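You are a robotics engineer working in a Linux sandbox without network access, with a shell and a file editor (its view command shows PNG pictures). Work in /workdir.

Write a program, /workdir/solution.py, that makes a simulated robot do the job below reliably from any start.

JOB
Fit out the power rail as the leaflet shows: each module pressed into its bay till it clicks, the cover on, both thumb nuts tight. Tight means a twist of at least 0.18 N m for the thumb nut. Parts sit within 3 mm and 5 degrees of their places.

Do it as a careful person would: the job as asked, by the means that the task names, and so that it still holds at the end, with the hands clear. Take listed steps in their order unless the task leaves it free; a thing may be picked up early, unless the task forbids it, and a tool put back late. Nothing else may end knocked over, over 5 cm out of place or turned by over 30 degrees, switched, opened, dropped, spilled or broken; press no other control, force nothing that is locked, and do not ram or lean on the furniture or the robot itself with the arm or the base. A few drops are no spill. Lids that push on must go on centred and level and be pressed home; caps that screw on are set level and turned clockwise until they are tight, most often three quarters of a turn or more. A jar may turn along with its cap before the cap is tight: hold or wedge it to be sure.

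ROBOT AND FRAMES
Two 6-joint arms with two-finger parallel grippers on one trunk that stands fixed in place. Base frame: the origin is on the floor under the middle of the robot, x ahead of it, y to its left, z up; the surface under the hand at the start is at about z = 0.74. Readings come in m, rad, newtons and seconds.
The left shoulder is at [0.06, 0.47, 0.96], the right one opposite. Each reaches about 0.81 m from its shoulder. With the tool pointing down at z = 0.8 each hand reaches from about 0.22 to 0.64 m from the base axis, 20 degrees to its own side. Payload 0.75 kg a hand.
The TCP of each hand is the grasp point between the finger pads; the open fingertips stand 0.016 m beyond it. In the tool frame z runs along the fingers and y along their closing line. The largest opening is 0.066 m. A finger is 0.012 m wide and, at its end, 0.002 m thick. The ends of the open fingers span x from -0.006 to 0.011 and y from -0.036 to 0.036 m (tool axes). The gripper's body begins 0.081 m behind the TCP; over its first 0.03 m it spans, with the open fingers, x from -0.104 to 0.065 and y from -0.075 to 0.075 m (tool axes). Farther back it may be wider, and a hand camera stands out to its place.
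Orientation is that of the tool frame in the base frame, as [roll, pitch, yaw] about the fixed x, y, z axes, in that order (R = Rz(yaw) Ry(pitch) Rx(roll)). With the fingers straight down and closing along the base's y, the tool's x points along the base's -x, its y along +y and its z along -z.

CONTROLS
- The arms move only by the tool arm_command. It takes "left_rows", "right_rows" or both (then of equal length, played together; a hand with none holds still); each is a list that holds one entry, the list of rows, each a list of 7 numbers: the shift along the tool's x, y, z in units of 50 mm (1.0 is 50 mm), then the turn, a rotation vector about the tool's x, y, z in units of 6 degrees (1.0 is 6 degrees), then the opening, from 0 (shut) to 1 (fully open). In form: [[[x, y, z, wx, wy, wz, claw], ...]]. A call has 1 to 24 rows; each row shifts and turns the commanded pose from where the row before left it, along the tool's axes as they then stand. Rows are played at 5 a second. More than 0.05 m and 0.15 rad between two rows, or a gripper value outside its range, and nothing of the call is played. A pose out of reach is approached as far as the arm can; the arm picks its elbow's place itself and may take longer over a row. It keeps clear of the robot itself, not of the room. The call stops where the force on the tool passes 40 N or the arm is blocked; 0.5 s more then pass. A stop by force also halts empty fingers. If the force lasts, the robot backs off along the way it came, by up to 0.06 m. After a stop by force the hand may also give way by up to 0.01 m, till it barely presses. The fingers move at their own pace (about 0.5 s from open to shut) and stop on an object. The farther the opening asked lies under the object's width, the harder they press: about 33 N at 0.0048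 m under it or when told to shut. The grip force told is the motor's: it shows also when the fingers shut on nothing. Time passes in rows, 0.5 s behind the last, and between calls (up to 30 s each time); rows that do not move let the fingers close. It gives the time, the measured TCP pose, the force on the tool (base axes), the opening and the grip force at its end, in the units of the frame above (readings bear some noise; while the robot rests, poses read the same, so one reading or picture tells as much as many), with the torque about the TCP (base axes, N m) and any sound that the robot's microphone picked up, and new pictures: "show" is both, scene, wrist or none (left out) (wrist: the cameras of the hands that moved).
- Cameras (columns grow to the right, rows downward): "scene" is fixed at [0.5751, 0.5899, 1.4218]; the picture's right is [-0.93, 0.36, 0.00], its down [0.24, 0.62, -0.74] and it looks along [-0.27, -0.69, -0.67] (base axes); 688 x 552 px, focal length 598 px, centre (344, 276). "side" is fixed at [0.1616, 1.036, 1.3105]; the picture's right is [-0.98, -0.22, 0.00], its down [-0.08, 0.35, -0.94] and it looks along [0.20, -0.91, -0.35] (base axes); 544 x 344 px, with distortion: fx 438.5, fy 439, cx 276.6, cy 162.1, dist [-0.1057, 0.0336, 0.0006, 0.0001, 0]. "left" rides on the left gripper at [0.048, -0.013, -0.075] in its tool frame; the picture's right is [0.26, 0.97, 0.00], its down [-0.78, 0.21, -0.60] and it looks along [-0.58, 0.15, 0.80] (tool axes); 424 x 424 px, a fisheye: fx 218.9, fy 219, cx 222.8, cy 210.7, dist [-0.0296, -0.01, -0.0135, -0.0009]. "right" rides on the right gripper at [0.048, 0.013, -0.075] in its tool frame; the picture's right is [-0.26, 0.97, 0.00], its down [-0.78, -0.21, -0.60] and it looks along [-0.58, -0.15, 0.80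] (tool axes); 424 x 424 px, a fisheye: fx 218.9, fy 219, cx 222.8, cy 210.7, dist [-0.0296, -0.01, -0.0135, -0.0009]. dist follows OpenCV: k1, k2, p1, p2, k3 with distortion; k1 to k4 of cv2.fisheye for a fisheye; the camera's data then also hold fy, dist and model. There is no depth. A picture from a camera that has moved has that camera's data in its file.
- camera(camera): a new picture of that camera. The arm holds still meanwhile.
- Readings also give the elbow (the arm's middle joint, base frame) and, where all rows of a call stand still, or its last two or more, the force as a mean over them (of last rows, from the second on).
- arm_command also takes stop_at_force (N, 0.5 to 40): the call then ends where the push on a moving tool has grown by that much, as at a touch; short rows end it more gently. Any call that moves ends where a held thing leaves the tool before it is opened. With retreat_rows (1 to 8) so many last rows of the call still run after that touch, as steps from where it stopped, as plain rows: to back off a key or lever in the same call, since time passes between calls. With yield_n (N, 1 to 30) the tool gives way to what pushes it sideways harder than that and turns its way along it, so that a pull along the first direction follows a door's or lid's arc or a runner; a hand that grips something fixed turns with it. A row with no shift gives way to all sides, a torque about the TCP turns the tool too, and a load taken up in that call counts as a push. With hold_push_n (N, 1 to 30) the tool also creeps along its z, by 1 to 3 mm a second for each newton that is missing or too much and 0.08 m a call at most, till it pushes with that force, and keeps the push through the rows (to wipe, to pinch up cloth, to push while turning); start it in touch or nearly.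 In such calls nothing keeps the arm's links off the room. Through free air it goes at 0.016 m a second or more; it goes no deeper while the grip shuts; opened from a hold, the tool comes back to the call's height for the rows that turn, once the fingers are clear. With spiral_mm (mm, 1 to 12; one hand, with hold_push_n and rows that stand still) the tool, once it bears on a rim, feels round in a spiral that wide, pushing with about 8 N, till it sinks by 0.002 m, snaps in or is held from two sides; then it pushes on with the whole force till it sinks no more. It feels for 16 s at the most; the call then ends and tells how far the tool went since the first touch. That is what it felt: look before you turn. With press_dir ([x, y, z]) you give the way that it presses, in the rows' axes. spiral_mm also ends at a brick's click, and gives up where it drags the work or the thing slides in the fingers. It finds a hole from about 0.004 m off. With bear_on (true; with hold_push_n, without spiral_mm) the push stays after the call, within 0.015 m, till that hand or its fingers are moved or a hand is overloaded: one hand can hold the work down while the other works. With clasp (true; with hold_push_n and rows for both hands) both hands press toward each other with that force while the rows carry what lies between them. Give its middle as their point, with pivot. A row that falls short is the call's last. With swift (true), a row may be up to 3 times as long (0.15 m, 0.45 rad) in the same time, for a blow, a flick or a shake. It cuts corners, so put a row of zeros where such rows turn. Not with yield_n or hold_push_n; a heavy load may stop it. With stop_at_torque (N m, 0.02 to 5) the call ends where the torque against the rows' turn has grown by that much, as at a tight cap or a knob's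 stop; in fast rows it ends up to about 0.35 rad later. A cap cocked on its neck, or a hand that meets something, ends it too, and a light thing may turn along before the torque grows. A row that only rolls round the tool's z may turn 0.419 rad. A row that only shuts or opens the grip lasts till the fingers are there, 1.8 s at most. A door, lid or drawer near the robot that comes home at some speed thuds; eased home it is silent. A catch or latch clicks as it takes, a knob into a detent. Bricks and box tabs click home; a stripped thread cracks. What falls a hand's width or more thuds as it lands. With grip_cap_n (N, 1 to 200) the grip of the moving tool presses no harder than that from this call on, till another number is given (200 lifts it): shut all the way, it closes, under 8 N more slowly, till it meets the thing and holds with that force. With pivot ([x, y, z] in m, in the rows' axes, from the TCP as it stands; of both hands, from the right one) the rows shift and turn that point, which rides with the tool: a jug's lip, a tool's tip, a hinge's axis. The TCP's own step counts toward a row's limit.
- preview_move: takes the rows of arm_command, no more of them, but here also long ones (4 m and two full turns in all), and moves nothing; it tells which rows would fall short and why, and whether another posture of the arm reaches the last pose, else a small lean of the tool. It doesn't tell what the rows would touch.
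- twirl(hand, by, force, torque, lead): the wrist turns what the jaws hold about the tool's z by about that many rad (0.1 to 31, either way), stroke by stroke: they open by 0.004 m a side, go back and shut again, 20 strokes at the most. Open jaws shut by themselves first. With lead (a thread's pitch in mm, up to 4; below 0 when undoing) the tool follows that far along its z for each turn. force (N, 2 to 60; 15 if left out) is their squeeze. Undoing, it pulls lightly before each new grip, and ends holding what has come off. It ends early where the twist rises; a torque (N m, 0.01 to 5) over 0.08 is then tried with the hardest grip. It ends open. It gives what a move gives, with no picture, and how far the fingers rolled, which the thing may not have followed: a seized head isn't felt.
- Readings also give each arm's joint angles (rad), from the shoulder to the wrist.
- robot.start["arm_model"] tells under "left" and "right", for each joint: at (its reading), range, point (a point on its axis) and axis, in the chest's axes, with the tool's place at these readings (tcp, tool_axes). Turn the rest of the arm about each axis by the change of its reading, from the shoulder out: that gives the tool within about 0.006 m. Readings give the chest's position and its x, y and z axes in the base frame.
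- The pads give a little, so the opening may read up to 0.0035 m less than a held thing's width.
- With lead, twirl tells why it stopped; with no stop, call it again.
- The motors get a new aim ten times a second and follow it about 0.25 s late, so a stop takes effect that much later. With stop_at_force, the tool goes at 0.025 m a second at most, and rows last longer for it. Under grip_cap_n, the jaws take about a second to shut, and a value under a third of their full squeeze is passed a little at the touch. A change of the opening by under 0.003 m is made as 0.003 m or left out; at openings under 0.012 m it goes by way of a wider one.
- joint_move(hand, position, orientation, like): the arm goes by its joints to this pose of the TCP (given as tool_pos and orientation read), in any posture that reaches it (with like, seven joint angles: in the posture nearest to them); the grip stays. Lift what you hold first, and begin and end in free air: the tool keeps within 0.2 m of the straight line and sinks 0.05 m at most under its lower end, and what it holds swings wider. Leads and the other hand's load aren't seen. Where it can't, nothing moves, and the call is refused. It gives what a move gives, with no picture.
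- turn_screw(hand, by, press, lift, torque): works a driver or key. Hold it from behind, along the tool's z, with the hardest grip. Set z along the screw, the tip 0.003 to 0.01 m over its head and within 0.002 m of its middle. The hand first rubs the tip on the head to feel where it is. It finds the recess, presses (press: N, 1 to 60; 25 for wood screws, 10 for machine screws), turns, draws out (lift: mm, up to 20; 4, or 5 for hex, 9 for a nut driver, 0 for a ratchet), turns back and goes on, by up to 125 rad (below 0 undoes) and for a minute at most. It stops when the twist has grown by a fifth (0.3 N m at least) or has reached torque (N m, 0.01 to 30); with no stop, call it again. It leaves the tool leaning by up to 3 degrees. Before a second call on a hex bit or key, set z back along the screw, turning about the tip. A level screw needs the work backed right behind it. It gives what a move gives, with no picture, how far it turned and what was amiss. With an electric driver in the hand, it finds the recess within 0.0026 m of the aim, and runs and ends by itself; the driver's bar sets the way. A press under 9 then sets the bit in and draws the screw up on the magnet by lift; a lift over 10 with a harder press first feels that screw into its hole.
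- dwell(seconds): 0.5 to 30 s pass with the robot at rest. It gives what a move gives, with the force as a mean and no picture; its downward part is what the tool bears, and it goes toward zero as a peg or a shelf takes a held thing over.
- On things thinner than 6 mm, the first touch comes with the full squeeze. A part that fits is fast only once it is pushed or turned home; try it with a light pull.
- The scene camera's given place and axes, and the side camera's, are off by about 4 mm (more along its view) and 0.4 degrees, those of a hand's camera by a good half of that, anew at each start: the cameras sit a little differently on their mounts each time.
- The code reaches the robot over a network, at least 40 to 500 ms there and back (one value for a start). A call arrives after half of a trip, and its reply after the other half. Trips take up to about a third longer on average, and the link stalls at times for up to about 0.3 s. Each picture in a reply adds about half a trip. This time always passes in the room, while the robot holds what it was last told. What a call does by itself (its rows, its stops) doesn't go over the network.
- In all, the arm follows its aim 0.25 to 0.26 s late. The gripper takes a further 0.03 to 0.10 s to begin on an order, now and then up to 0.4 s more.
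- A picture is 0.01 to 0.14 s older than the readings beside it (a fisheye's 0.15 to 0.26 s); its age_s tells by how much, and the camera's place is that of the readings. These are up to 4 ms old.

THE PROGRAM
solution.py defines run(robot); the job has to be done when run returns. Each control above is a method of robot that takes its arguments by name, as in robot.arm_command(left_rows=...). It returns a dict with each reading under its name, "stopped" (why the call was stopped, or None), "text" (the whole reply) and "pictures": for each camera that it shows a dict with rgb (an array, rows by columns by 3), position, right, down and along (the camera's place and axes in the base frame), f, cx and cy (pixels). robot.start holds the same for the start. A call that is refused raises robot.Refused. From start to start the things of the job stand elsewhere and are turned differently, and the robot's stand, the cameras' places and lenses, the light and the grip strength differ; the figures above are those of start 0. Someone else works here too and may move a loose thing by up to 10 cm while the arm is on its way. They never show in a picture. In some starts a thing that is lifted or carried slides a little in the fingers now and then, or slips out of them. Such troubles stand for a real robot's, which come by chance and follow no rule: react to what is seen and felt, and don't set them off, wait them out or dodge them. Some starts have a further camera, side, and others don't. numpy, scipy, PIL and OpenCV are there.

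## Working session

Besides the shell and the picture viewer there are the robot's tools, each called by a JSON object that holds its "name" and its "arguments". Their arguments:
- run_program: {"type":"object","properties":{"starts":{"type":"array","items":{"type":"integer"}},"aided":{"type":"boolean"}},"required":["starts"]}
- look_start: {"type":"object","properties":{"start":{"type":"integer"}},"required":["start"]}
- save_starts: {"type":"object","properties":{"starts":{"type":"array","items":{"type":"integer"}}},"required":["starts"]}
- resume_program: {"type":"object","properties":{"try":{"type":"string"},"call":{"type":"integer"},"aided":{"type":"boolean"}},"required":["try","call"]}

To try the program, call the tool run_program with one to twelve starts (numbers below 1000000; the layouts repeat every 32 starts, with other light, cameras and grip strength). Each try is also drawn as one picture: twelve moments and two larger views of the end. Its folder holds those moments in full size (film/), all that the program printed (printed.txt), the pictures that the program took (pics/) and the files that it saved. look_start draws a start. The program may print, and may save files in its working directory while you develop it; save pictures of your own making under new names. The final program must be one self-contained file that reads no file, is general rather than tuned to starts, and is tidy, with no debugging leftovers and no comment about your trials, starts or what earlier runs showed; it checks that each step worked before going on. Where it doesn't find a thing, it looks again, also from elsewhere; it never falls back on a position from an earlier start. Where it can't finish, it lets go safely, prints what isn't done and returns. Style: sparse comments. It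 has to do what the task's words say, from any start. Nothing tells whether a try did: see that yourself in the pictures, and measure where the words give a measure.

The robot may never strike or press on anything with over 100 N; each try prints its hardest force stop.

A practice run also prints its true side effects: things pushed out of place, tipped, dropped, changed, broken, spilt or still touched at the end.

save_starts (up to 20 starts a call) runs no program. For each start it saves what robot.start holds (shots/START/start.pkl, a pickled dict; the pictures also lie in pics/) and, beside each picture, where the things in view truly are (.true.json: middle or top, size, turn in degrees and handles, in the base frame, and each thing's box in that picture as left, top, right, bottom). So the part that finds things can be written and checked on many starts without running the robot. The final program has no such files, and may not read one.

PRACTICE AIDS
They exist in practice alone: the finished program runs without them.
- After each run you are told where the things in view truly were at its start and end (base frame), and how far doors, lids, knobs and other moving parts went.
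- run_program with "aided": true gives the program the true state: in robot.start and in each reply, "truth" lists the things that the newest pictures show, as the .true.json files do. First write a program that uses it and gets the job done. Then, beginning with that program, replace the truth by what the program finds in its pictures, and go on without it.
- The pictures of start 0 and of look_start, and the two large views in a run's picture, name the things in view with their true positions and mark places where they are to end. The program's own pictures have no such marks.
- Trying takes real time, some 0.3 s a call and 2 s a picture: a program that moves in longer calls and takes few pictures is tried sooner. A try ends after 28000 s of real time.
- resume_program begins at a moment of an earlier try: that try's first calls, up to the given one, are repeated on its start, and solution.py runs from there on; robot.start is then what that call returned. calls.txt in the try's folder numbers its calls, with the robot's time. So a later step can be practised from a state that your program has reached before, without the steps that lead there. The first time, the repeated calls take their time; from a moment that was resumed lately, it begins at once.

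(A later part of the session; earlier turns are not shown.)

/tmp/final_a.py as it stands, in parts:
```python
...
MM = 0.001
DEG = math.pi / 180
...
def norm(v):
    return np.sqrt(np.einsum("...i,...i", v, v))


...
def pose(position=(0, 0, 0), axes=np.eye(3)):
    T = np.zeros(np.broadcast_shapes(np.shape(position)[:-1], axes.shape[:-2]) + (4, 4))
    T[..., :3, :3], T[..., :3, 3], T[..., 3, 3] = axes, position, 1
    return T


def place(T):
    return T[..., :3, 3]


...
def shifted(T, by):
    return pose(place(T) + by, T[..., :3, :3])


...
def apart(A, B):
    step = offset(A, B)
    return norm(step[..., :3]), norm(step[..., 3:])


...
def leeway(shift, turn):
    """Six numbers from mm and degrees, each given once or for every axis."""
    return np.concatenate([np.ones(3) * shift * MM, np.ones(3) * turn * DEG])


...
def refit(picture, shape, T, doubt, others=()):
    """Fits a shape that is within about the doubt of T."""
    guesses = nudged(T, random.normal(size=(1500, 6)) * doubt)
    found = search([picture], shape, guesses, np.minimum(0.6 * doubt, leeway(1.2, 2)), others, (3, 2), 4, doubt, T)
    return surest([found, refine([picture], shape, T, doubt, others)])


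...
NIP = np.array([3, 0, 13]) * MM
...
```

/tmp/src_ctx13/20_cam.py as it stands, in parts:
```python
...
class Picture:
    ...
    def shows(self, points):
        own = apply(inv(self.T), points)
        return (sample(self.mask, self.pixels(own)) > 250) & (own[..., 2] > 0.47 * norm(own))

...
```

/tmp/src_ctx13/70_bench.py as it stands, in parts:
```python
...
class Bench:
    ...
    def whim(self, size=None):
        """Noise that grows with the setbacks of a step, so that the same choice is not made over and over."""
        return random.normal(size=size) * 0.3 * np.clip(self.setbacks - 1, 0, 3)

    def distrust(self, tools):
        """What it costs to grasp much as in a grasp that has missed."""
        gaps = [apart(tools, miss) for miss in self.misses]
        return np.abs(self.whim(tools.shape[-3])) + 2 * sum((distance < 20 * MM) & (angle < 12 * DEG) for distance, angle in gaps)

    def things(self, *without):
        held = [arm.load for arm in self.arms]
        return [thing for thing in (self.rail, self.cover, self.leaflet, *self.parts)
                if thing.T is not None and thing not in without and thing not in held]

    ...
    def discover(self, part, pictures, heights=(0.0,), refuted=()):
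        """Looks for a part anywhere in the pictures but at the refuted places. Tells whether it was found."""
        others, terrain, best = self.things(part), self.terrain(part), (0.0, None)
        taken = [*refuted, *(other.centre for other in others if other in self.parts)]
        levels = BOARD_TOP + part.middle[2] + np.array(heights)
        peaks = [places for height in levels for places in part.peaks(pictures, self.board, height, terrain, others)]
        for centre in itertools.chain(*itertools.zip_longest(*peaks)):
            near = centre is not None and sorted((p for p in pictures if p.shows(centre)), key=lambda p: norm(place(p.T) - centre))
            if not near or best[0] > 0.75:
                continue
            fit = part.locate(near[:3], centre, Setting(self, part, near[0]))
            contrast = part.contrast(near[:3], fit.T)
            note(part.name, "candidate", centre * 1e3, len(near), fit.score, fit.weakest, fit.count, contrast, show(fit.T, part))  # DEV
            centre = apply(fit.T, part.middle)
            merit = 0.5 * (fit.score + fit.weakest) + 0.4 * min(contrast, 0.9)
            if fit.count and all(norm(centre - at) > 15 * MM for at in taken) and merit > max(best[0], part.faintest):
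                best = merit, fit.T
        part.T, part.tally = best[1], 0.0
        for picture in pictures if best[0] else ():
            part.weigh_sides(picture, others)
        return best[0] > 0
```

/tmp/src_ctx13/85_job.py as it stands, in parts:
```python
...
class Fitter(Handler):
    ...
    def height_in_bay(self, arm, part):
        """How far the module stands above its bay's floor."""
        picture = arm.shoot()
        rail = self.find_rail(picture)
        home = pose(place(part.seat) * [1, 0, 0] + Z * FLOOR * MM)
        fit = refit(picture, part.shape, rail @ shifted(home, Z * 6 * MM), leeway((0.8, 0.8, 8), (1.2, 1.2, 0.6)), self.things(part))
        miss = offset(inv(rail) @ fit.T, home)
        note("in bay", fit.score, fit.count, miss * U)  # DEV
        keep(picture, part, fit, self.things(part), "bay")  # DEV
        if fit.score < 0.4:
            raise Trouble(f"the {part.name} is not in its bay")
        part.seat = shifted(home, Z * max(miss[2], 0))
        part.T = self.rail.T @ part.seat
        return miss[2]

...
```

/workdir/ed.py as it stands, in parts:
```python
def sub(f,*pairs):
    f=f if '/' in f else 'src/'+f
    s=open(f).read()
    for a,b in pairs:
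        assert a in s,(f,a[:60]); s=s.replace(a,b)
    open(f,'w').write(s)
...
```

```bash
cd /workdir && cat src/10_kin.py src/20_cam.py src/30_fit.py | python3 strip.py
```

```text
# ---------------------------------------------------------------- arm geometry

class Chain:
    """Closed-form kinematics. Angles: swing, shoulder, elbow, forearm roll, wrist pitch, tool roll."""

    JOINTS = [0, 1, 3, 4, 5, 6]

    def __init__(self, start, side):
        model = start["arm_model"][side]
        points, axes, at, ranges = (np.array(model[key])[self.JOINTS] for key in ("point", "axis", "at", "range"))
        self.shoulder = points[1] + start["chest position"]
        upper, fore, hand = points[2] - points[1], points[4] - points[2], model["tcp"] - points[4]
        self.upper, self.fore, self.hand = norm(upper), norm(fore), norm(hand)
        self.crank = math.acos(upper[2] / self.upper) - at[1]
        self.sign = np.sign([axes[0, 2], 1, 1, axes[3] @ fore, 1, axes[5] @ hand])
        self.limits = np.sort(ranges * self.sign[:, None]).T

    def forward(self, q):
        swing, shoulder, elbow, twist, pitch, roll = np.moveaxis(q, -1, 0)
        R = spin(Z, swing)
        point = self.shoulder + (R @ spin(Y, shoulder + self.crank))[..., 2] * self.upper
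        R = R @ spin(Y, shoulder + elbow)
        point = point + R[..., 2] * self.fore
        R = R @ spin(Z, twist) @ spin(Y, pitch) @ spin(Z, roll)
        return pose(point + R[..., 2] * self.hand, R)

    def wrist(self, T):
        """The wrist's place as seen from the shoulder."""
        return place(T) - T[..., :3, 2] * self.hand - self.shoulder

    def inverse(self, T):
        w = self.wrist(T)
        cosine = (norm(w) ** 2 - self.upper ** 2 - self.fore ** 2) / (2 * self.upper * self.fore)
        bend = np.arccos(np.clip(cosine, -1, 1))
        lift = np.arctan2(self.fore * np.sin(bend), self.upper + self.fore * np.cos(bend))
        swing = np.arctan2(w[..., 1], w[..., 0])
        slope = np.arctan2(norm(w[..., :2]), w[..., 2]) - lift
        M = (spin(Z, swing) @ spin(Y, slope + bend)).swapaxes(-1, -2) @ T[..., :3, :3]
        return np.stack([swing, slope - self.crank, bend + self.crank, np.arctan2(M[..., 1, 2], M[..., 0, 2]),
                         tilt(M), np.arctan2(M[..., 2, 1], -M[..., 2, 0])], -1)

    def jacobian(self, q):
        return offset(self.forward(q + 1e-6 * np.eye(6)), self.forward(q)).T / 1e-6


# ---------------------------------------------------------------- pictures

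ANY = np.zeros(3)
LIGHT = np.ones(3) / 3
DARK = -LIGHT
WARM = np.array([0.7, 0.0, -0.7])


def sample(image, pixels):
    flat = np.asarray(pixels, np.float32).reshape(-1, 2)
    grid = np.zeros(((len(flat) // 1024 + 1) * 1024, 2), np.float32)
    grid[:len(flat)] = flat
    values = cv2.remap(image, grid.reshape(-1, 1024, 2), None, cv2.INTER_LINEAR)
    return values.reshape(-1, *image.shape[2:])[:len(flat)].reshape(pixels.shape[:-1] + image.shape[2:])


class Picture:
    """A picture of a hand's fisheye camera. The mask tells which pixels show the room."""

    DIRECTIONS = 12

    def __init__(self, shot):
        self.rgb = cv2.GaussianBlur(np.asarray(shot["rgb"], np.float32), (0, 0), 0.6)
        self.fx, self.fy, self.cx, self.cy = (float(shot[key]) for key in ("f", "fy", "cx", "cy"))
        self.lens = [float(k) for k in shot["dist"][3::-1]]
        axes = np.array([shot["right"], shot["down"], shot["along"]], float).T
        self.T = pose(shot["position"], Rotation.from_matrix(axes).as_matrix())
        self.mask = np.zeros(self.rgb.shape[:2], np.uint8)
        self.mask[3:-3, 3:-3] = 255
        self.maps = {}

    def taken_from(self, T):
        same = copy.copy(self)
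        same.T = T
        return same

    def pixels(self, points):
        """Pixels of points in the camera's own frame."""
        x, y, z = np.moveaxis(points, -1, 0)
        r = np.sqrt(x * x + y * y) + 1e-12
        angle = np.minimum(np.arctan2(r, z), 1.35)
        square, bend = angle * angle, 0.0
        for k in self.lens:
            bend = (bend + k) * square
        scale = (1 + bend) * angle / r
        return np.stack([x * scale * self.fx + self.cx, y * scale * self.fy + self.cy], -1)

    def project(self, points):
        return self.pixels(apply(inv(self.T), points))

    def blank(self, solid):
        """Takes a convex solid, given by its points, out of the mask."""
        hull = cv2.convexHull(np.round(self.project(solid)).astype(np.int32))
        cv2.fillConvexPoly(self.mask, hull, 0)
        cv2.polylines(self.mask, [hull], True, 0, 7)

    def shows(self, points):
        own = apply(inv(self.T), points)
        return (sample(self.mask, self.pixels(own)) > 250) & (own[..., 2] > 0.47 * norm(own))

    def visible(self, shape, T, others=()):
        """The edge points of a shape at T that this picture shows."""
        eye = apply(inv(T), place(self.T))
        edges = shape.outline(eye)
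        normals = np.cross(edges[:, 1], eye - edges[:, 0])
        grazing = edges[:, 3].any(1) & (np.abs((unit(normals) * edges[:, 2]).sum(1)) < 0.25)
        edges = edges[self.shows(apply(T, edges[:, 0])) & ~grazing]
        edges = edges[~shape.hides(edges[:, 0], eye, -0.25 * MM)]
        for other in others:
            points = apply(inv(other.T) @ T, edges[:, 0])
            edges = edges[~other.shape.hides(points, apply(inv(other.T), place(self.T)), 0.5 * MM)]
        return edges

    def trace(self, edges, T):
        """Pixels of the edge points and their inward normals in the picture."""
        seen = inv(self.T) @ T
        at = self.pixels(apply(seen, edges[:, 0]))
        along, inward = (self.pixels(apply(seen, edges[:, 0] + 1e-4 * edges[:, k])) - at for k in (1, 2))
        normal = unit(along + 1e-12)[..., ::-1] * [1, -1]
        return at, normal * np.where((normal * inward).sum(-1) < 0, -1, 1)[..., None]

    def shares(self, edges, T):
        """Edge points that fall together in the picture count as one."""
        at = np.float32(self.project(apply(T, edges[:, 0])))
        return 1 / np.exp(-np.minimum(((at[:, None] - at) ** 2).sum(2), 90) / 4.5).sum(1)

    def steps(self, at, normal, cue, reach):
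        """Distance to the best colour step along each normal, and how far it can be trusted."""
        pitch = 0.5 if reach < 5 else 1.0
        t = np.arange(-reach - 2 * pitch, reach + 2.1 * pitch, pitch)
        line = at[:, None] + t[:, None] * normal[:, None]
        aside = (normal[:, ::-1] * [1.2, -1.2])[:, None]
        profile = sum(sample(self.rgb, line + k * aside) for k in (-1, 0, 1)) / 3
        level = profile.mean(1, keepdims=True)
        level = 0.5 * level + 0.5 * level.mean(2, keepdims=True) + 15
        slope = (profile[:, 2:] - profile[:, :-2]) / (2 * pitch * level)
        response = np.where(cue.any(1)[:, None], (slope * cue[:, None]).sum(2), np.sqrt((slope ** 2).mean(2)))
        left, mid, right = response[:, :-2], response[:, 1:-1], response[:, 2:]
        t = t[2:-2]
        merit = ((mid > left) & (mid >= right)) * np.sqrt(np.clip(mid, 0, 0.25)) * np.exp(-(t / reach) ** 2)
        best = np.arange(len(at)), merit.argmax(1)
        fraction = 0.5 * (left - right)[best] / np.minimum((left - 2 * mid + right)[best], -1e-9)
        trust = (merit[best] > 0) * np.clip((mid[best] - 0.01) / 0.04, 0, 1)
        return t[best[1]] + pitch * np.clip(fraction, -1, 1), trust

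    def equations(self, edges, T, reach):
        """How a small shift and turn of T moves the edges, and how far they should move."""
        at, normal = self.trace(edges, T)
        points = apply(T, edges[:, 0])
        pull = np.stack([((self.project(points + 1e-5 * e) - at) * normal).sum(1) / 1e-5 for e in (X, Y, Z)], 1)
        return np.hstack([pull, np.cross(points - place(T), pull)]), *self.steps(at, normal, edges[:, 3], reach)

    def edge_distances(self):
        """For each direction, each pixel's distance in quarter pixels to a faint and to a clear edge that runs that way."""
        soft = np.log(cv2.GaussianBlur(self.rgb, (0, 0), 0.6) + 15)
        gx, gy = (cv2.Sobel(soft, -1, *order, scale=1 / 8) for order in ((1, 0), (0, 1)))
        xx, yy, xy = (product @ np.float32(LIGHT) for product in (gx * gx, gy * gy, gx * gy))
        angle, size = 0.5 * np.arctan2(2 * xy, xx - yy), np.sqrt(xx + yy)
        grid = np.stack(np.meshgrid(*(np.arange(n) for n in size.shape[::-1])), -1)
        across = np.stack([np.cos(angle), np.sin(angle)], -1)
        crest = (size >= sample(size, grid + across)) & (size >= sample(size, grid - across)) & (self.mask > 0)
        ways = [np.cos(2 * (angle - k * math.pi / self.DIRECTIONS)) > 0.85 for k in range(self.DIRECTIONS)]
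        return [[cv2.convertScaleAbs(cv2.distanceTransform(np.uint8(~(crest & way & (size > least))), cv2.DIST_L2, 3).clip(0, 63), alpha=4)
                 for least in (0.018, 0.05)] for way in ways]

    def edge_map(self, spread):
        if not self.maps:
            self.maps["distances"] = self.edge_distances()
        if spread not in self.maps:
            nearness = np.float32(0.5 * np.exp(-0.5 * (np.arange(256) / 4 / spread) ** 2))
            layers = [cv2.LUT(faint, nearness) + cv2.LUT(clear, nearness) for faint, clear in self.maps["distances"]]
            self.maps[spread] = np.int8([120 * layer - 84 * cv2.blur(layer, (27, 27)) for layer in layers])
        return self.maps[spread]

    def rate(self, shape, edges, poses, spread):
        """A rough measure of how well the edge points at each of many poses match, and how many count."""
        seen = inv(self.T) @ poses
        points, ahead = (np.float32(apply(seen, edges[:, 0] + step * edges[:, 1])) for step in (0, MM))
        at = self.pixels(points)
        run = self.pixels(ahead) - at
        way = np.rint(np.arctan2(run[..., 0], -run[..., 1]) / math.pi * self.DIRECTIONS).astype(int) % self.DIRECTIONS
        u, v = (np.clip(np.rint(at[..., k]).astype(int), 0, self.mask.shape[1 - k] - 1) for k in (0, 1))
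        counts = (self.mask[v, u] > 0) & (points[..., 2] > 0.47 * norm(points))
        counts &= ~shape.hides(edges[:, 0], place(inv(seen))[:, None], -0.25 * MM)
        return np.stack([(self.edge_map(spread)[way, v, u] * counts).sum(1), counts.sum(1)])


# ---------------------------------------------------------------- fitting shapes to pictures

class Shape:
    """Edges to look for and solids that block the view, given in mm and kept in m.

    An edge point holds its place, its direction, the way to its inner side and the colour step going inward."""

    def __init__(self, spacing):
        self.spacing = spacing
        self.edges = np.zeros((0, 4, 3))
        self.boxes = []
        self.barrels = []

    def add(self, points, along, inward, cue):
        rows = np.stack(np.broadcast_arrays(points * MM, along, inward, cue), 1)
        self.edges = np.concatenate([self.edges, rows])

    def line(self, a, b, inward=Z, cue=ANY, trim=1.0):
        a, b = np.array(a, float), np.array(b, float)
        length = norm(b - a) - 2 * trim
        count = max(1, int(length / self.spacing))
        self.add(a + np.outer(trim + (np.arange(count) + 0.5) / count * length, unit(b - a)), unit(b - a), inward, cue)

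    def rectangle(self, centre, half_u, half_v, cue=ANY, trim=1.0, v=Y):
        centre = np.array(centre, float)
        for k in SIDES:
            self.line(centre + k * half_v * v - half_u * X, centre + k * half_v * v + half_u * X, -k * v, cue, trim)
            self.line(centre + k * half_u * X - half_v * v, centre + k * half_u * X + half_v * v, -k * X, cue, trim)

    def circle(self, centre, radius, cue=ANY, count=12):
        out = spin(Z, np.arange(count) * 2 * math.pi / count)[..., 0]
        self.add(centre + radius * out, np.cross(Z, out), -out, cue)

    def box(self, corner, opposite):
        self.boxes.append(np.sort([corner, opposite], 0) * MM)

    def barrel(self, foot, radius, height):
        self.barrels.append((np.array(foot) * MM, radius * MM, height * MM))

    def joined(self, *others):
        """This shape together with others, each given with its place."""
        whole = Shape(self.spacing)
        for shape, at in ((self, np.zeros(3)), *others):
            whole.edges = np.concatenate([whole.edges, shape.edges + np.outer([1, 0, 0, 0], at)])
            whole.boxes += [box + at for box in shape.boxes]
            whole.barrels += [(foot + at, radius, height) for foot, radius, height in shape.barrels]
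        return whole

    def solids(self):
        """The corner points of each solid."""
        ring = spin(Z, np.arange(12) * math.pi / 6)[..., 0]
        return ([np.array(list(itertools.product(*box.T))) for box in self.boxes]
                + [np.vstack([foot + ring * radius, foot + ring * radius + Z * height])
                   for foot, radius, height in self.barrels])

    def outline(self, eye):
        """All edge points, with the flanks of the round pieces as seen from the eye."""
        rows = [self.edges]
        for foot, radius, height in self.barrels:
            to = (eye - foot)[:2]
            half = math.acos(min(1, radius / (norm(to) + 1e-9)))
            for out in spin(Z, math.atan2(to[1], to[0]) + half * np.array(SIDES))[..., 0]:
                rows.append([[foot + out * radius + Z * z, Z, -out, ANY] for z in np.arange(1.5 * MM, height - MM, 2 * MM)])
        return np.concatenate(rows)

    def hides(self, points, eye, margin):
        """Which of the points this shape hides from the eye, all in its own frame."""
        start, ray = (np.moveaxis(v, -1, 0).astype(np.float32, order="C")
                      for v in np.broadcast_arrays(points, eye - points + 1e-9))
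        pace, hidden = 1 / ray, np.zeros(ray.shape[1:], bool)

        def span(axis, low, high):
            a, b = (float(low - margin) - start[axis]) * pace[axis], (float(high + margin) - start[axis]) * pace[axis]
            return np.minimum(a, b), np.maximum(a, b)

        def overlap(*spans):
            near, far = 0, 1
            for a, b in spans:
                near, far = np.maximum(near, a), np.minimum(far, b)
            return near < far

        for low, high in self.boxes:
            hidden |= overlap(*(span(axis, low[axis], high[axis]) for axis in range(3)))
        for foot, radius, height in self.barrels:
            x, y, square = start[0] - foot[0], start[1] - foot[1], ray[0] ** 2 + ray[1] ** 2
            middle = -(x * ray[0] + y * ray[1]) / square
            half = np.sqrt(np.maximum(middle ** 2 - (x ** 2 + y ** 2 - (radius + margin) ** 2) / square, 0))
            hidden |= overlap((middle - half, middle + half), span(2, foot[2], foot[2] + height))
        return hidden


class Fit:
    """A pose, the share of the edge points that agree with it, their number and the information they give.

    Weakest is that share among the edges of the direction that agrees least."""

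    def __init__(self, T, score=0.0, count=0, info=np.zeros((6, 6)), weakest=0.0):
        self.T, self.score, self.count, self.info, self.weakest = T, score, count, info, weakest
        self.evidence = (score - 0.4) * count if score > 0.4 else score - 0.4


def surest(fits):
    return max(fits, key=lambda fit: fit.evidence)


def refine(pictures, shape, T, slack, others=(), reaches=(6, 4, 3, 3, 2, 2, 1.5), expected=None):
    """Moves T till the shape's edges lie on those of the pictures. Slack is how far it may be from the expected pose."""
    stiff = np.diag(1 / np.square(slack))
    expected = T if expected is None else expected
    for k, reach in enumerate(reaches):
        if k % 3 == 0:
            seen = [(picture, edges) for picture in pictures if len(edges := picture.visible(shape, T, others))]
        if not seen:
            return Fit(T)
        rows = [picture.equations(edges, T, reach) for picture, edges in seen]
        J, distance, trust = (np.concatenate(part) for part in zip(*rows))
        step, drift = np.zeros(6), offset(T, expected)
        for _ in range(4):
            weight = trust / (1 + ((distance - J @ step) / (0.3 * reach)) ** 2) ** 2 / (0.5 + 0.15 * reach) ** 2
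            info = (J.T * weight) @ J
            step = np.linalg.solve(info + stiff, (J.T * weight) @ distance - stiff @ drift)
        T = nudged(T, step)
    agree = trust * np.exp(-0.5 * ((distance - J @ step) / 0.6) ** 2)
    shares = np.concatenate([picture.shares(edges, T) for picture, edges in seen])
    normals = np.concatenate([picture.trace(edges, T)[1] for picture, edges in seen])
    ways = (spin(Z, np.arange(6) * math.pi / 6)[:, :2, 0] @ normals.T) ** 4 * shares
    return Fit(T, shares @ agree / (shares.sum() + 4), shares.sum(), info, (ways @ agree / (ways.sum(1) + 1)).min())


def search(pictures, shape, guesses, scatter, others=(), spreads=(4, 3, 2), finalists=6, slack=None, expected=None):
    """The best fit near any of many guessed poses. Scatter is how far the nearest guess may be off."""
    edges = shape.edges if expected is None else pictures[0].visible(shape, expected, others)
    edges = edges[random.permutation(len(edges))[:130]]
    if len(edges) == 0:
        return Fit(guesses[0])
    for k, spread in enumerate(spreads):
        if k:
            parents = guesses[random.integers(0, random.integers(1, min(len(guesses), 240) + 1, 1500))]
            guesses = np.concatenate([guesses[:60], nudged(parents, random.normal(size=(1500, 6)) * scatter / k)])
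        batches = np.array_split(guesses, len(guesses) // 1000 + 1)
        match, count = sum(np.hstack([p.rate(shape, edges, batch, spread) for batch in batches]) for p in pictures)
        guesses = guesses[np.argsort(-match / (count + 0.5 * count.max() + 1))]
    fits = []
    while len(guesses) and len(fits) < finalists:
        fits.append(refine(pictures, shape, guesses[0], 4 * scatter if slack is None else slack, others, expected=expected))
        guesses = guesses[norm(offset(guesses, guesses[0]) / scatter) > 2.5]
    return surest(fits)


def refit(picture, shape, T, doubt, others=()):
    """Fits a shape that is within about the doubt of T."""
    guesses = nudged(T, random.normal(size=(1500, 6)) * doubt)
    found = search([picture], shape, guesses, np.minimum(0.6 * doubt, leeway(1.2, 2)), others, (3, 2), 4, doubt, T)
    return surest([found, refine([picture], shape, T, doubt, others)])
```

```bash
cd /workdir && cat src/65_sight.py | python3 strip.py
```

```text
# ---------------------------------------------------------------- the loose parts

FACES = rot(np.array([0 * X, X, -X, Y, -Y, 2 * X]) * math.pi / 2)
QUARTERS = spin(Z, np.arange(4) * math.pi / 2)
HALF_TURN = pose(axes=QUARTERS[2])
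RAIL_DOUBT = leeway(2.5, (0.3, 0.3, 0.8))


class Setting:
    """What a part lies among, and how clearly a picture shows each edge point of the rail."""

    def __init__(self, bench, part, picture):
        self.others, self.ground = bench.things(part), Terrain(bench.board, bench.things(part, bench.leaflet))
        rail, rest = bench.rail, bench.things(part, bench.rail)
        self.rail, self.eye = refit(picture, rail.shape, rail.T, RAIL_DOUBT, rest).T, place(picture.T)
        edges = picture.visible(rail.shape, self.rail, rest)
        distance, trust = picture.steps(*picture.trace(edges, self.rail), edges[:, 3], 1.5)
        self.points, self.seen = apply(self.rail, edges[:, 0]), trust * np.exp(-0.5 * (distance / 0.8) ** 2)

    def shows_through(self, shape, T):
        behind = self.seen[shape.hides(apply(inv(T), self.points), apply(inv(T), self.eye), -2 * MM)]
        return behind.sum() > 0.3 * len(behind) + 4


class Part(Thing):
    """Width is what the jaws span, middle the point between them. Turns are those that leave its looks the same.

    Travel is how far above its home it is already guided by the rail. A fit under the convincing score needs a second view."""

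    faintest, convincing = 0.36, 0.0
    turns = free_turns = np.array([0, 180]) * DEG
    doubt = leeway(3, 3)
    play = leeway((1.5, 0.5, 1.5), (0.4, 0.8, 0.4))
    slide = leeway((4, 0.5, 4), (0.4, 7, 0.4))

    def __init__(self, name, shape, width, middle):
        super().__init__(name, shape, None)
        self.width, self.middle, self.opening = width * MM, np.array(middle) * MM, (width + 11) * MM

    @property
    def centre(self):
        return apply(self.T, self.middle)

    @property
    def upright(self):
        return self.T is None or self.T[2, 2] > 0.7

    def poses(self, centres, axes):
        return pose(centres - axes @ self.middle, axes)

    def update(self, T):
        """Takes a new pose; of those that look alike, the one nearest to the old."""
        turns = T @ pose(axes=spin(Z, self.turns))
        self.T = turns[apart(turns, self.T)[1].argmin()]

    def weigh_sides(self, picture, others):
        pass

    def plausible(self, fit, contrast):
        return fit.score > 0.55

    def can_lie(self, T, setting):
        return True

    def alike(self, T):
        """All poses in which it would do as well as in the given one."""
        return T[..., None, :, :] @ pose(axes=spin(Z, self.free_turns))

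    def holds(self, tools, margin=2 * MM):
        """Whether the fingers at these poses in the part's frame are on its sides, with a margin all round."""
        touches = apply(tools, NIP + np.outer(SIDES, Y) * (self.width / 2 - margin - 0.5 * MM))
        return self.shape.hides(touches, touches + 1e-5, -margin).all(-1)

    def at_rest(self, T):
        """A part that lies nearly flat on a face lies quite flat."""
        up = T[2, :3]
        return turned(T, T[:3, :3] @ np.cross(self.flat(up), up), apply(T, self.middle))

    def flat(self, up):
        return np.round(up) * (np.abs(up).max() > math.cos(5 * DEG))

    def squared(self, grip):
        """The jaws centre a part and set it square to themselves."""
        closing = grip[1, :3]
        grip = turned(grip, grip[:3, :3] @ np.cross(self.across(closing), closing), apply(grip, self.middle))
        return shifted(grip, -Y * apply(grip, self.middle)[1])

    def across(self, closing):
        return np.round(closing)


class SmallPart(Part):
    """Found by its tint, and may lie on any face. Reversed, it looks the same but for a mark: a rib or a boss.

    The tally is the evidence that the mark is on the side it is thought to be on."""

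    CELL = 4 * MM
    tally = 0.0

    def update(self, T):
        old = self.T
        super().update(T)
        self.tally *= apart(self.T, old)[1] < 25 * DEG

    def weigh_sides(self, picture, others):
        """Adds what a picture tells of the mark's side, and reverses the part's frame if that is the other one."""
        self.tally += self.mark(picture, self.T, others) - self.mark(picture, self.T @ self.reverse, others)
        if self.tally < 0:
            self.T, self.tally = self.T @ self.reverse, -self.tally

    def can_lie(self, T, setting):
        """Whether it neither floats, nor is sunk in other things, nor lets them be seen through it."""
        corners = np.vstack(self.shape.solids())
        sunk = setting.ground.headroom(apply(T, self.middle + 0.75 * (corners - self.middle)), -4 * MM) < -4 * MM
        floats = setting.ground.headroom(apply(T, corners), 8 * MM) > 12 * MM
        return not (sunk or floats or setting.shows_through(self.shape, T))

    def rivals(self, pictures, T, slack, others):
        """Fits of the poses that look much like the given one, beginning with itself."""
        poses = self.poses(apply(T, self.middle), T[:3, :3] @ self.lookalikes)
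        return [refine(pictures, self.shape, rival, slack, others, (4, 3, 2, 1.5)) for rival in poses]

    def tinted(self, picture):
        return (np.log(picture.rgb + 10) @ np.float32(self.tint).T).min(-1)

    def peaks(self, pictures, board, height, terrain, others):
        """For each cue, the free places at this height where the part is likeliest to be."""
        grid = np.stack(np.meshgrid(np.arange(-0.46, 0.46, self.CELL), np.arange(-0.2, 0.24, self.CELL), [0.0]), -1)[:, :, 0]
        points = apply(board, grid) * [1, 1, 0] + Z * height
        free = terrain.top(points, 0.25 * self.width) < height + 15 * MM
        views = []
        for picture in pictures:
            shown = picture.shows(points) & (norm(points - place(picture.T)) < 0.42)
            for other in others:
                shown &= ~other.shape.hides(apply(inv(other.T), points), apply(inv(other.T), place(picture.T)), MM)
            if shown.any():
                views.append((picture, shown))
        for cue in self.cues(points, views):
            crest = (cue >= cv2.dilate(cue, np.ones((2 * int(0.5 * self.width / self.CELL) + 1,) * 2))) & (cue > 0.04) & free
            yield points[crest][np.argsort(-cue[crest])[:4]]

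    def cues(self, points, views):
        """How much the colour at each point stands out like the part's."""
        size, layers = self.width / self.CELL, [np.full(points.shape[:2], np.nan)]
        for picture, shown in views:
            tint = sample(self.tinted(picture), picture.project(points))
            tint = np.uint8(np.clip((tint - np.median(tint[shown])) * 60 + 128, 0, 255))
            around = cv2.medianBlur(np.where(shown, tint, np.uint8(128)), 2 * int(1.1 * size) + 1)
            layers.append(np.where(shown, (tint.astype(np.float32) - around) / 60, np.nan))
        cue = np.nansum(np.clip(layers, -0.2, 0.7), 0) / (np.isfinite(layers).sum(0) + 0.5)
        return [cv2.GaussianBlur(np.float32(cue), (0, 0), 0.25 * size)]

    def contrast(self, pictures, T):
        """How much the part's colour stands out where it is thought to be."""
        ring = spin(Z, np.arange(16) * math.pi / 8)[..., 0] * self.width
        centre, contrasts = apply(T, self.middle), []
        for picture in pictures:
            across = np.cross(ring, unit(centre - place(picture.T)))
            inner, outer = centre + 0.35 * across, centre + 1.3 * self.width * unit(across)
            tint = self.tinted(picture)
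            inner, outer = (sample(tint, picture.project(p))[picture.shows(p)] for p in (inner, outer))
            if len(inner) > 5 and len(outer) > 3:
                contrasts.append(np.percentile(inner, 70) - np.median(outer))
        return np.median(contrasts) if contrasts else 0.0

    def locate(self, pictures, centre, setting):
        """The part's pose, if its middle is within about a centimetre of the given place. In a bay it may lie tipped."""
        count, fits, rail, others = 3000, [], setting.rail, setting.others
        rests = [rot(random.normal(size=(count, 3)) * [0.17, 0.17, 0]) @ spin(Z, random.uniform(0, 2 * math.pi, count))]
        if (np.abs(apply(inv(rail), centre)[:2]) < np.array([110, 30]) * MM).all():
            tipped = rot(random.choice([X, Y], count) * random.uniform(-1, 1, (count, 1)))
            rests.append(rail[:3, :3] @ tipped @ random.choice(QUARTERS, count))
        for axes, faces in itertools.product(rests, (FACES[:1], FACES[1:])):
            guesses = self.poses(centre + random.normal(size=(count, 3)) * 0.13 * self.width, axes @ random.choice(faces, count))
            fits.append(search(pictures, self.shape, guesses, leeway(1.5, 0.2 / self.width), others, finalists=4))
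        likely = surest([fit for fit in fits if self.can_lie(fit.T, setting)] or fits)
        fits = [likely, *self.rivals(pictures, likely.T, leeway(4, 8), others)]
        return surest([fit if self.can_lie(fit.T, setting) else Fit(fit.T) for fit in fits])


class Module(SmallPart):
    TINTS = {"red": [(1, -1, 0)], "blue": [(-1, 0, 1)], "white": np.eye(3)}
    travel = 22 * MM
    reverse = HALF_TURN
    lookalikes = (QUARTERS[:2, None] @ FACES).reshape(-1, 3, 3).swapaxes(1, 2)
    free_turns = np.zeros(1)
    rest_turns = np.arange(0, 360, 15) * DEG
    sides = FACES[[1, 3, 4]]

    def __init__(self, colour):
        super().__init__(colour + " module", MODULES[colour], 45, (0, 0, 23))
        self.colour, self.tint = colour, self.TINTS[colour]
        self.convincing = 0.7 if colour == "white" else 0.0

    def cues(self, points, views):
        """A white one may stand before white things, so its outline is a second cue."""
        if self.colour != "white":
            return super().cues(points, views)
        axes = spin(Z, np.arange(0, 90, 15) * DEG)
        sums = np.zeros((2, *points.shape[:2], len(axes)))
        for picture, shown in views:
            for row in range(0, len(points), 2):
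                columns = 2 * np.flatnonzero(shown[row, ::2])
                poses = self.poses(points[row, columns, None], axes).reshape(-1, 4, 4)
                sums[:, row, columns] += picture.rate(self.shape, self.shape.edges[::3], poses, 3).reshape(2, -1, len(axes))
        return [*super().cues(points, views), np.float32(sums[0] / (sums[1] + 40)).max(-1)]

    def plausible(self, fit, contrast):
        coloured = contrast > 0.3 or self.colour == "white"
        return coloured and fit.score > 0.48 + 0.07 * (contrast < 0.03) and fit.weakest > 0.33

    def weigh_sides(self, picture, others):
        """First makes sure that it is not a quarter turn off, which only its top tells."""
        own, *rivals = self.rivals([picture], self.T, leeway(2, 3), others)
        if surest(rivals).evidence > max(own.evidence, 0) + 6:
            self.T, self.tally = surest(rivals).T, 0.0
        super().weigh_sides(picture, others)

    def mark(self, picture, T, others):
        """Above zero where the back face shows a rib, below zero where it is plain."""
        eye = apply(inv(T), place(picture.T)) - np.array([0, 22.5, 11]) * MM
        marks = []
        for x in (0, -11 * MM, 11 * MM):
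            at = T @ pose(X * x)
            edges = picture.visible(RIB, at, others)
            if len(edges) < 20 or eye[1] < 0.3 * norm(eye):
                return 0.0
            marks.append(picture.steps(*picture.trace(edges, at), edges[:, 3], 1.0)[1].mean())
        return np.clip((marks[0] - min(marks[1:]) - 0.21) / 0.12, -1, 2) * eye[1] / norm(eye) * (0.15 / norm(eye)) ** 2

    def grasps(self):
        """Poses of the tool in the part's frame, and what each costs. The fingers stay above or beside the rib."""
        widest = 70 if self.upright else 180
        quarters, leans = (v.ravel() for v in np.meshgrid(range(4), np.arange(-widest, widest + 1, 10) * DEG))
        axes = tool_axes(quarters * math.pi / 2, leans)
        points = np.where((np.abs(leans) < 125 * DEG)[:, None], np.outer(35 - 3.5 * (quarters % 2), Z),
                          24 * Z - 14 * QUARTERS[quarters, :, 0] * np.sign(leans)[:, None])
        price = 0.3 * np.sin(leans) ** 2
        if not self.upright:
            ends = (spin(Z, np.arange(0, 360, 15) * DEG)[:, None] @ FACES[1:3]).reshape(-1, 3, 3)
            axes, points = np.concatenate([axes, ends]), np.concatenate([points, 23 * Z - 6 * ends[..., 2]])
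            price = np.append(price, np.ones(len(ends)))
        return pose(points * MM - axes @ PAD, axes), price


class Nut(SmallPart):
    tint = [(0, 1, -1), (3.1, -2, -1)]
    travel = 12 * MM
    reverse = pose(Z * 20 * MM, FACES[5])
    lookalikes = FACES[[0, 5]]
    turns = np.arange(0, 360, 2) * DEG
    free_turns = np.arange(0, 360, 10) * DEG
    rest_turns = np.zeros(1)
    sides = FACES[3:4]

    def __init__(self):
        super().__init__("thumb nut", NUT, 26, (0, 0, 10))

    def plausible(self, fit, contrast):
        return fit.score > 0.42 and fit.weakest + 0.4 * min(contrast, 0.9) > 0.6

    def mark(self, picture, T, others):
        """Above zero where the underside shows a boss, below zero where it is plain."""
        eye = apply(inv(T), place(picture.T))
        edges = picture.visible(BOSS, T, others)
        if len(edges) < 20 or -eye[2] < 0.35 * norm(eye):
            return 0.0
        seen = picture.steps(*picture.trace(edges, T), edges[:, 3], 1.5)[1].mean()
        return np.clip((seen - 0.55) / 0.15, -1, 1) * (0.15 / norm(eye)) ** 2 * (norm(eye) < 0.22)

    def flat(self, up):
        return unit(up * [1, 1, 0]) if abs(up[2]) < 0.15 else np.round(up) * (abs(up[2]) > math.cos(9 * DEG))

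    def across(self, closing):
        return unit(closing * [1, 1, 0])

    def grasps(self):
        leans = np.arange(-172.5, 181, 7.5) * DEG
        axes = tool_axes(0 * leans, leans)
        return pose(np.outer(8.4 + 2.2 * np.cos(leans), Z * MM) - axes @ NIP, axes), 0.3 * np.sin(leans) ** 2 + 0.4 * (leans > 40 * DEG)


class Cover(Part):
    """It is held by an end piece, with one finger in the outer window."""

    travel = 6 * MM
    doubt = leeway((3, 3, 2), (0.6, 0.6, 1.2))
    play = leeway((1.5, 0.8, 1.5), (0.8, 1.5, 0.6))
    slide = leeway((4, 1, 4), (2, 7, 2))

    def __init__(self):
        super().__init__("cover", COVER, 45.35, (-119.3, 0, 4))

    def flat(self, up):
        return Z * (up[2] > math.cos(1.2 * DEG))

    def peaks(self, pictures, board, height, terrain, others):
        """It is large enough to be looked for from the board's middle."""
        return [[place(board) * [1, 1, 0] + Z * height]]

    def contrast(self, pictures, T):
        return 1.0

    def locate(self, pictures, centre, setting):
        """The cover's pose, if it lies roughly along the rail within about a decimetre of the given place."""
        guesses = nudged(pose(centre, QUARTERS[3]), random.normal(size=(40000, 6)) * leeway((60, 80, 8), (3, 3, 12)))
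        return search(pictures, self.shape, guesses, leeway(3, 1.2), setting.others, (6, 4, 3, 2))

    def grasps(self):
        leans = np.tile(np.arange(0, 51, 5), 2) * DEG
        headings = np.repeat([90, -90], len(leans) // 2) * DEG
        axes = tool_axes(headings, leans)
        across = np.sin(headings) * (4.5 * np.tan(leans) - 5.25 * np.cos(leans))
        return pose(self.middle * X + (np.outer(across, Y) + 1.5 * Z) * MM - axes @ HEEL, axes), leans ** 2
```

```bash
cd /workdir && python3 - <<'EOF'
from ed import *
sub('20_cam.py', ('''        return [[cv2.convertScaleAbs(cv2.distanceTransform(np.uint8(~(crest & way & (size > least))), cv2.DIST_L2, 3).clip(0, 63), alpha=4)
                 for least in (0.018, 0.05)] for way in ways]
''','''        blanks = [[np.uint8(~(crest & way & (size > least))) for least in (0.018, 0.05)] for way in ways]
        return [[cv2.convertScaleAbs(cv2.distanceTransform(blank, cv2.DIST_L2, 3).clip(0, 63), alpha=4) for blank in pair]
                for pair in blanks]
'''))
sub('65_sight.py', ('''        return pose(np.outer(8.4 + 2.2 * np.cos(leans), Z * MM) - axes @ NIP, axes), 0.3 * np.sin(leans) ** 2 + 0.4 * (leans > 40 * DEG)
''','''        price = 0.3 * np.sin(leans) ** 2 + 0.4 * (leans > 40 * DEG)
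        return pose(np.outer(8.4 + 2.2 * np.cos(leans), Z * MM) - axes @ NIP, axes), price
'''))
sub('70_bench.py', ('''        gaps = [apart(tools, miss) for miss in self.misses]
        return np.abs(self.whim(tools.shape[-3])) + 2 * sum((distance < 20 * MM) & (angle < 12 * DEG) for distance, angle in gaps)
''','''        gaps = [apart(tools, miss) for miss in self.misses]
        repeats = sum((distance < 20 * MM) & (angle < 12 * DEG) for distance, angle in gaps)
        return np.abs(self.whim(tools.shape[-3])) + 2 * repeats
'''),
('''            near = centre is not None and sorted((p for p in pictures if p.shows(centre)), key=lambda p: norm(place(p.T) - centre))
            if not near or best[0] > 0.75:
                continue
''','''            near = [picture for picture in pictures if centre is not None and picture.shows(centre)]
            if not near or best[0] > 0.75:
                continue
            near.sort(key=lambda picture: norm(place(picture.T) - centre))
'''))
sub('85_job.py', ('''        fit = refit(picture, part.shape, rail @ shifted(home, Z * 6 * MM), leeway((0.8, 0.8, 8), (1.2, 1.2, 0.6)), self.things(part))
''','''        doubt = leeway((0.8, 0.8, 8), (1.2, 1.2, 0.6))
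        fit = refit(picture, part.shape, rail @ shifted(home, Z * 6 * MM), doubt, self.things(part))
'''))
EOF
./build.sh final; awk 'length>130{print FNR": "length}' solution.py; python3 lint.py | tail -1; cp -r src /tmp/src_ctx13b; cp solution.py /tmp/final_a.py
```

```text
2369 solution.py
undefined set()
```

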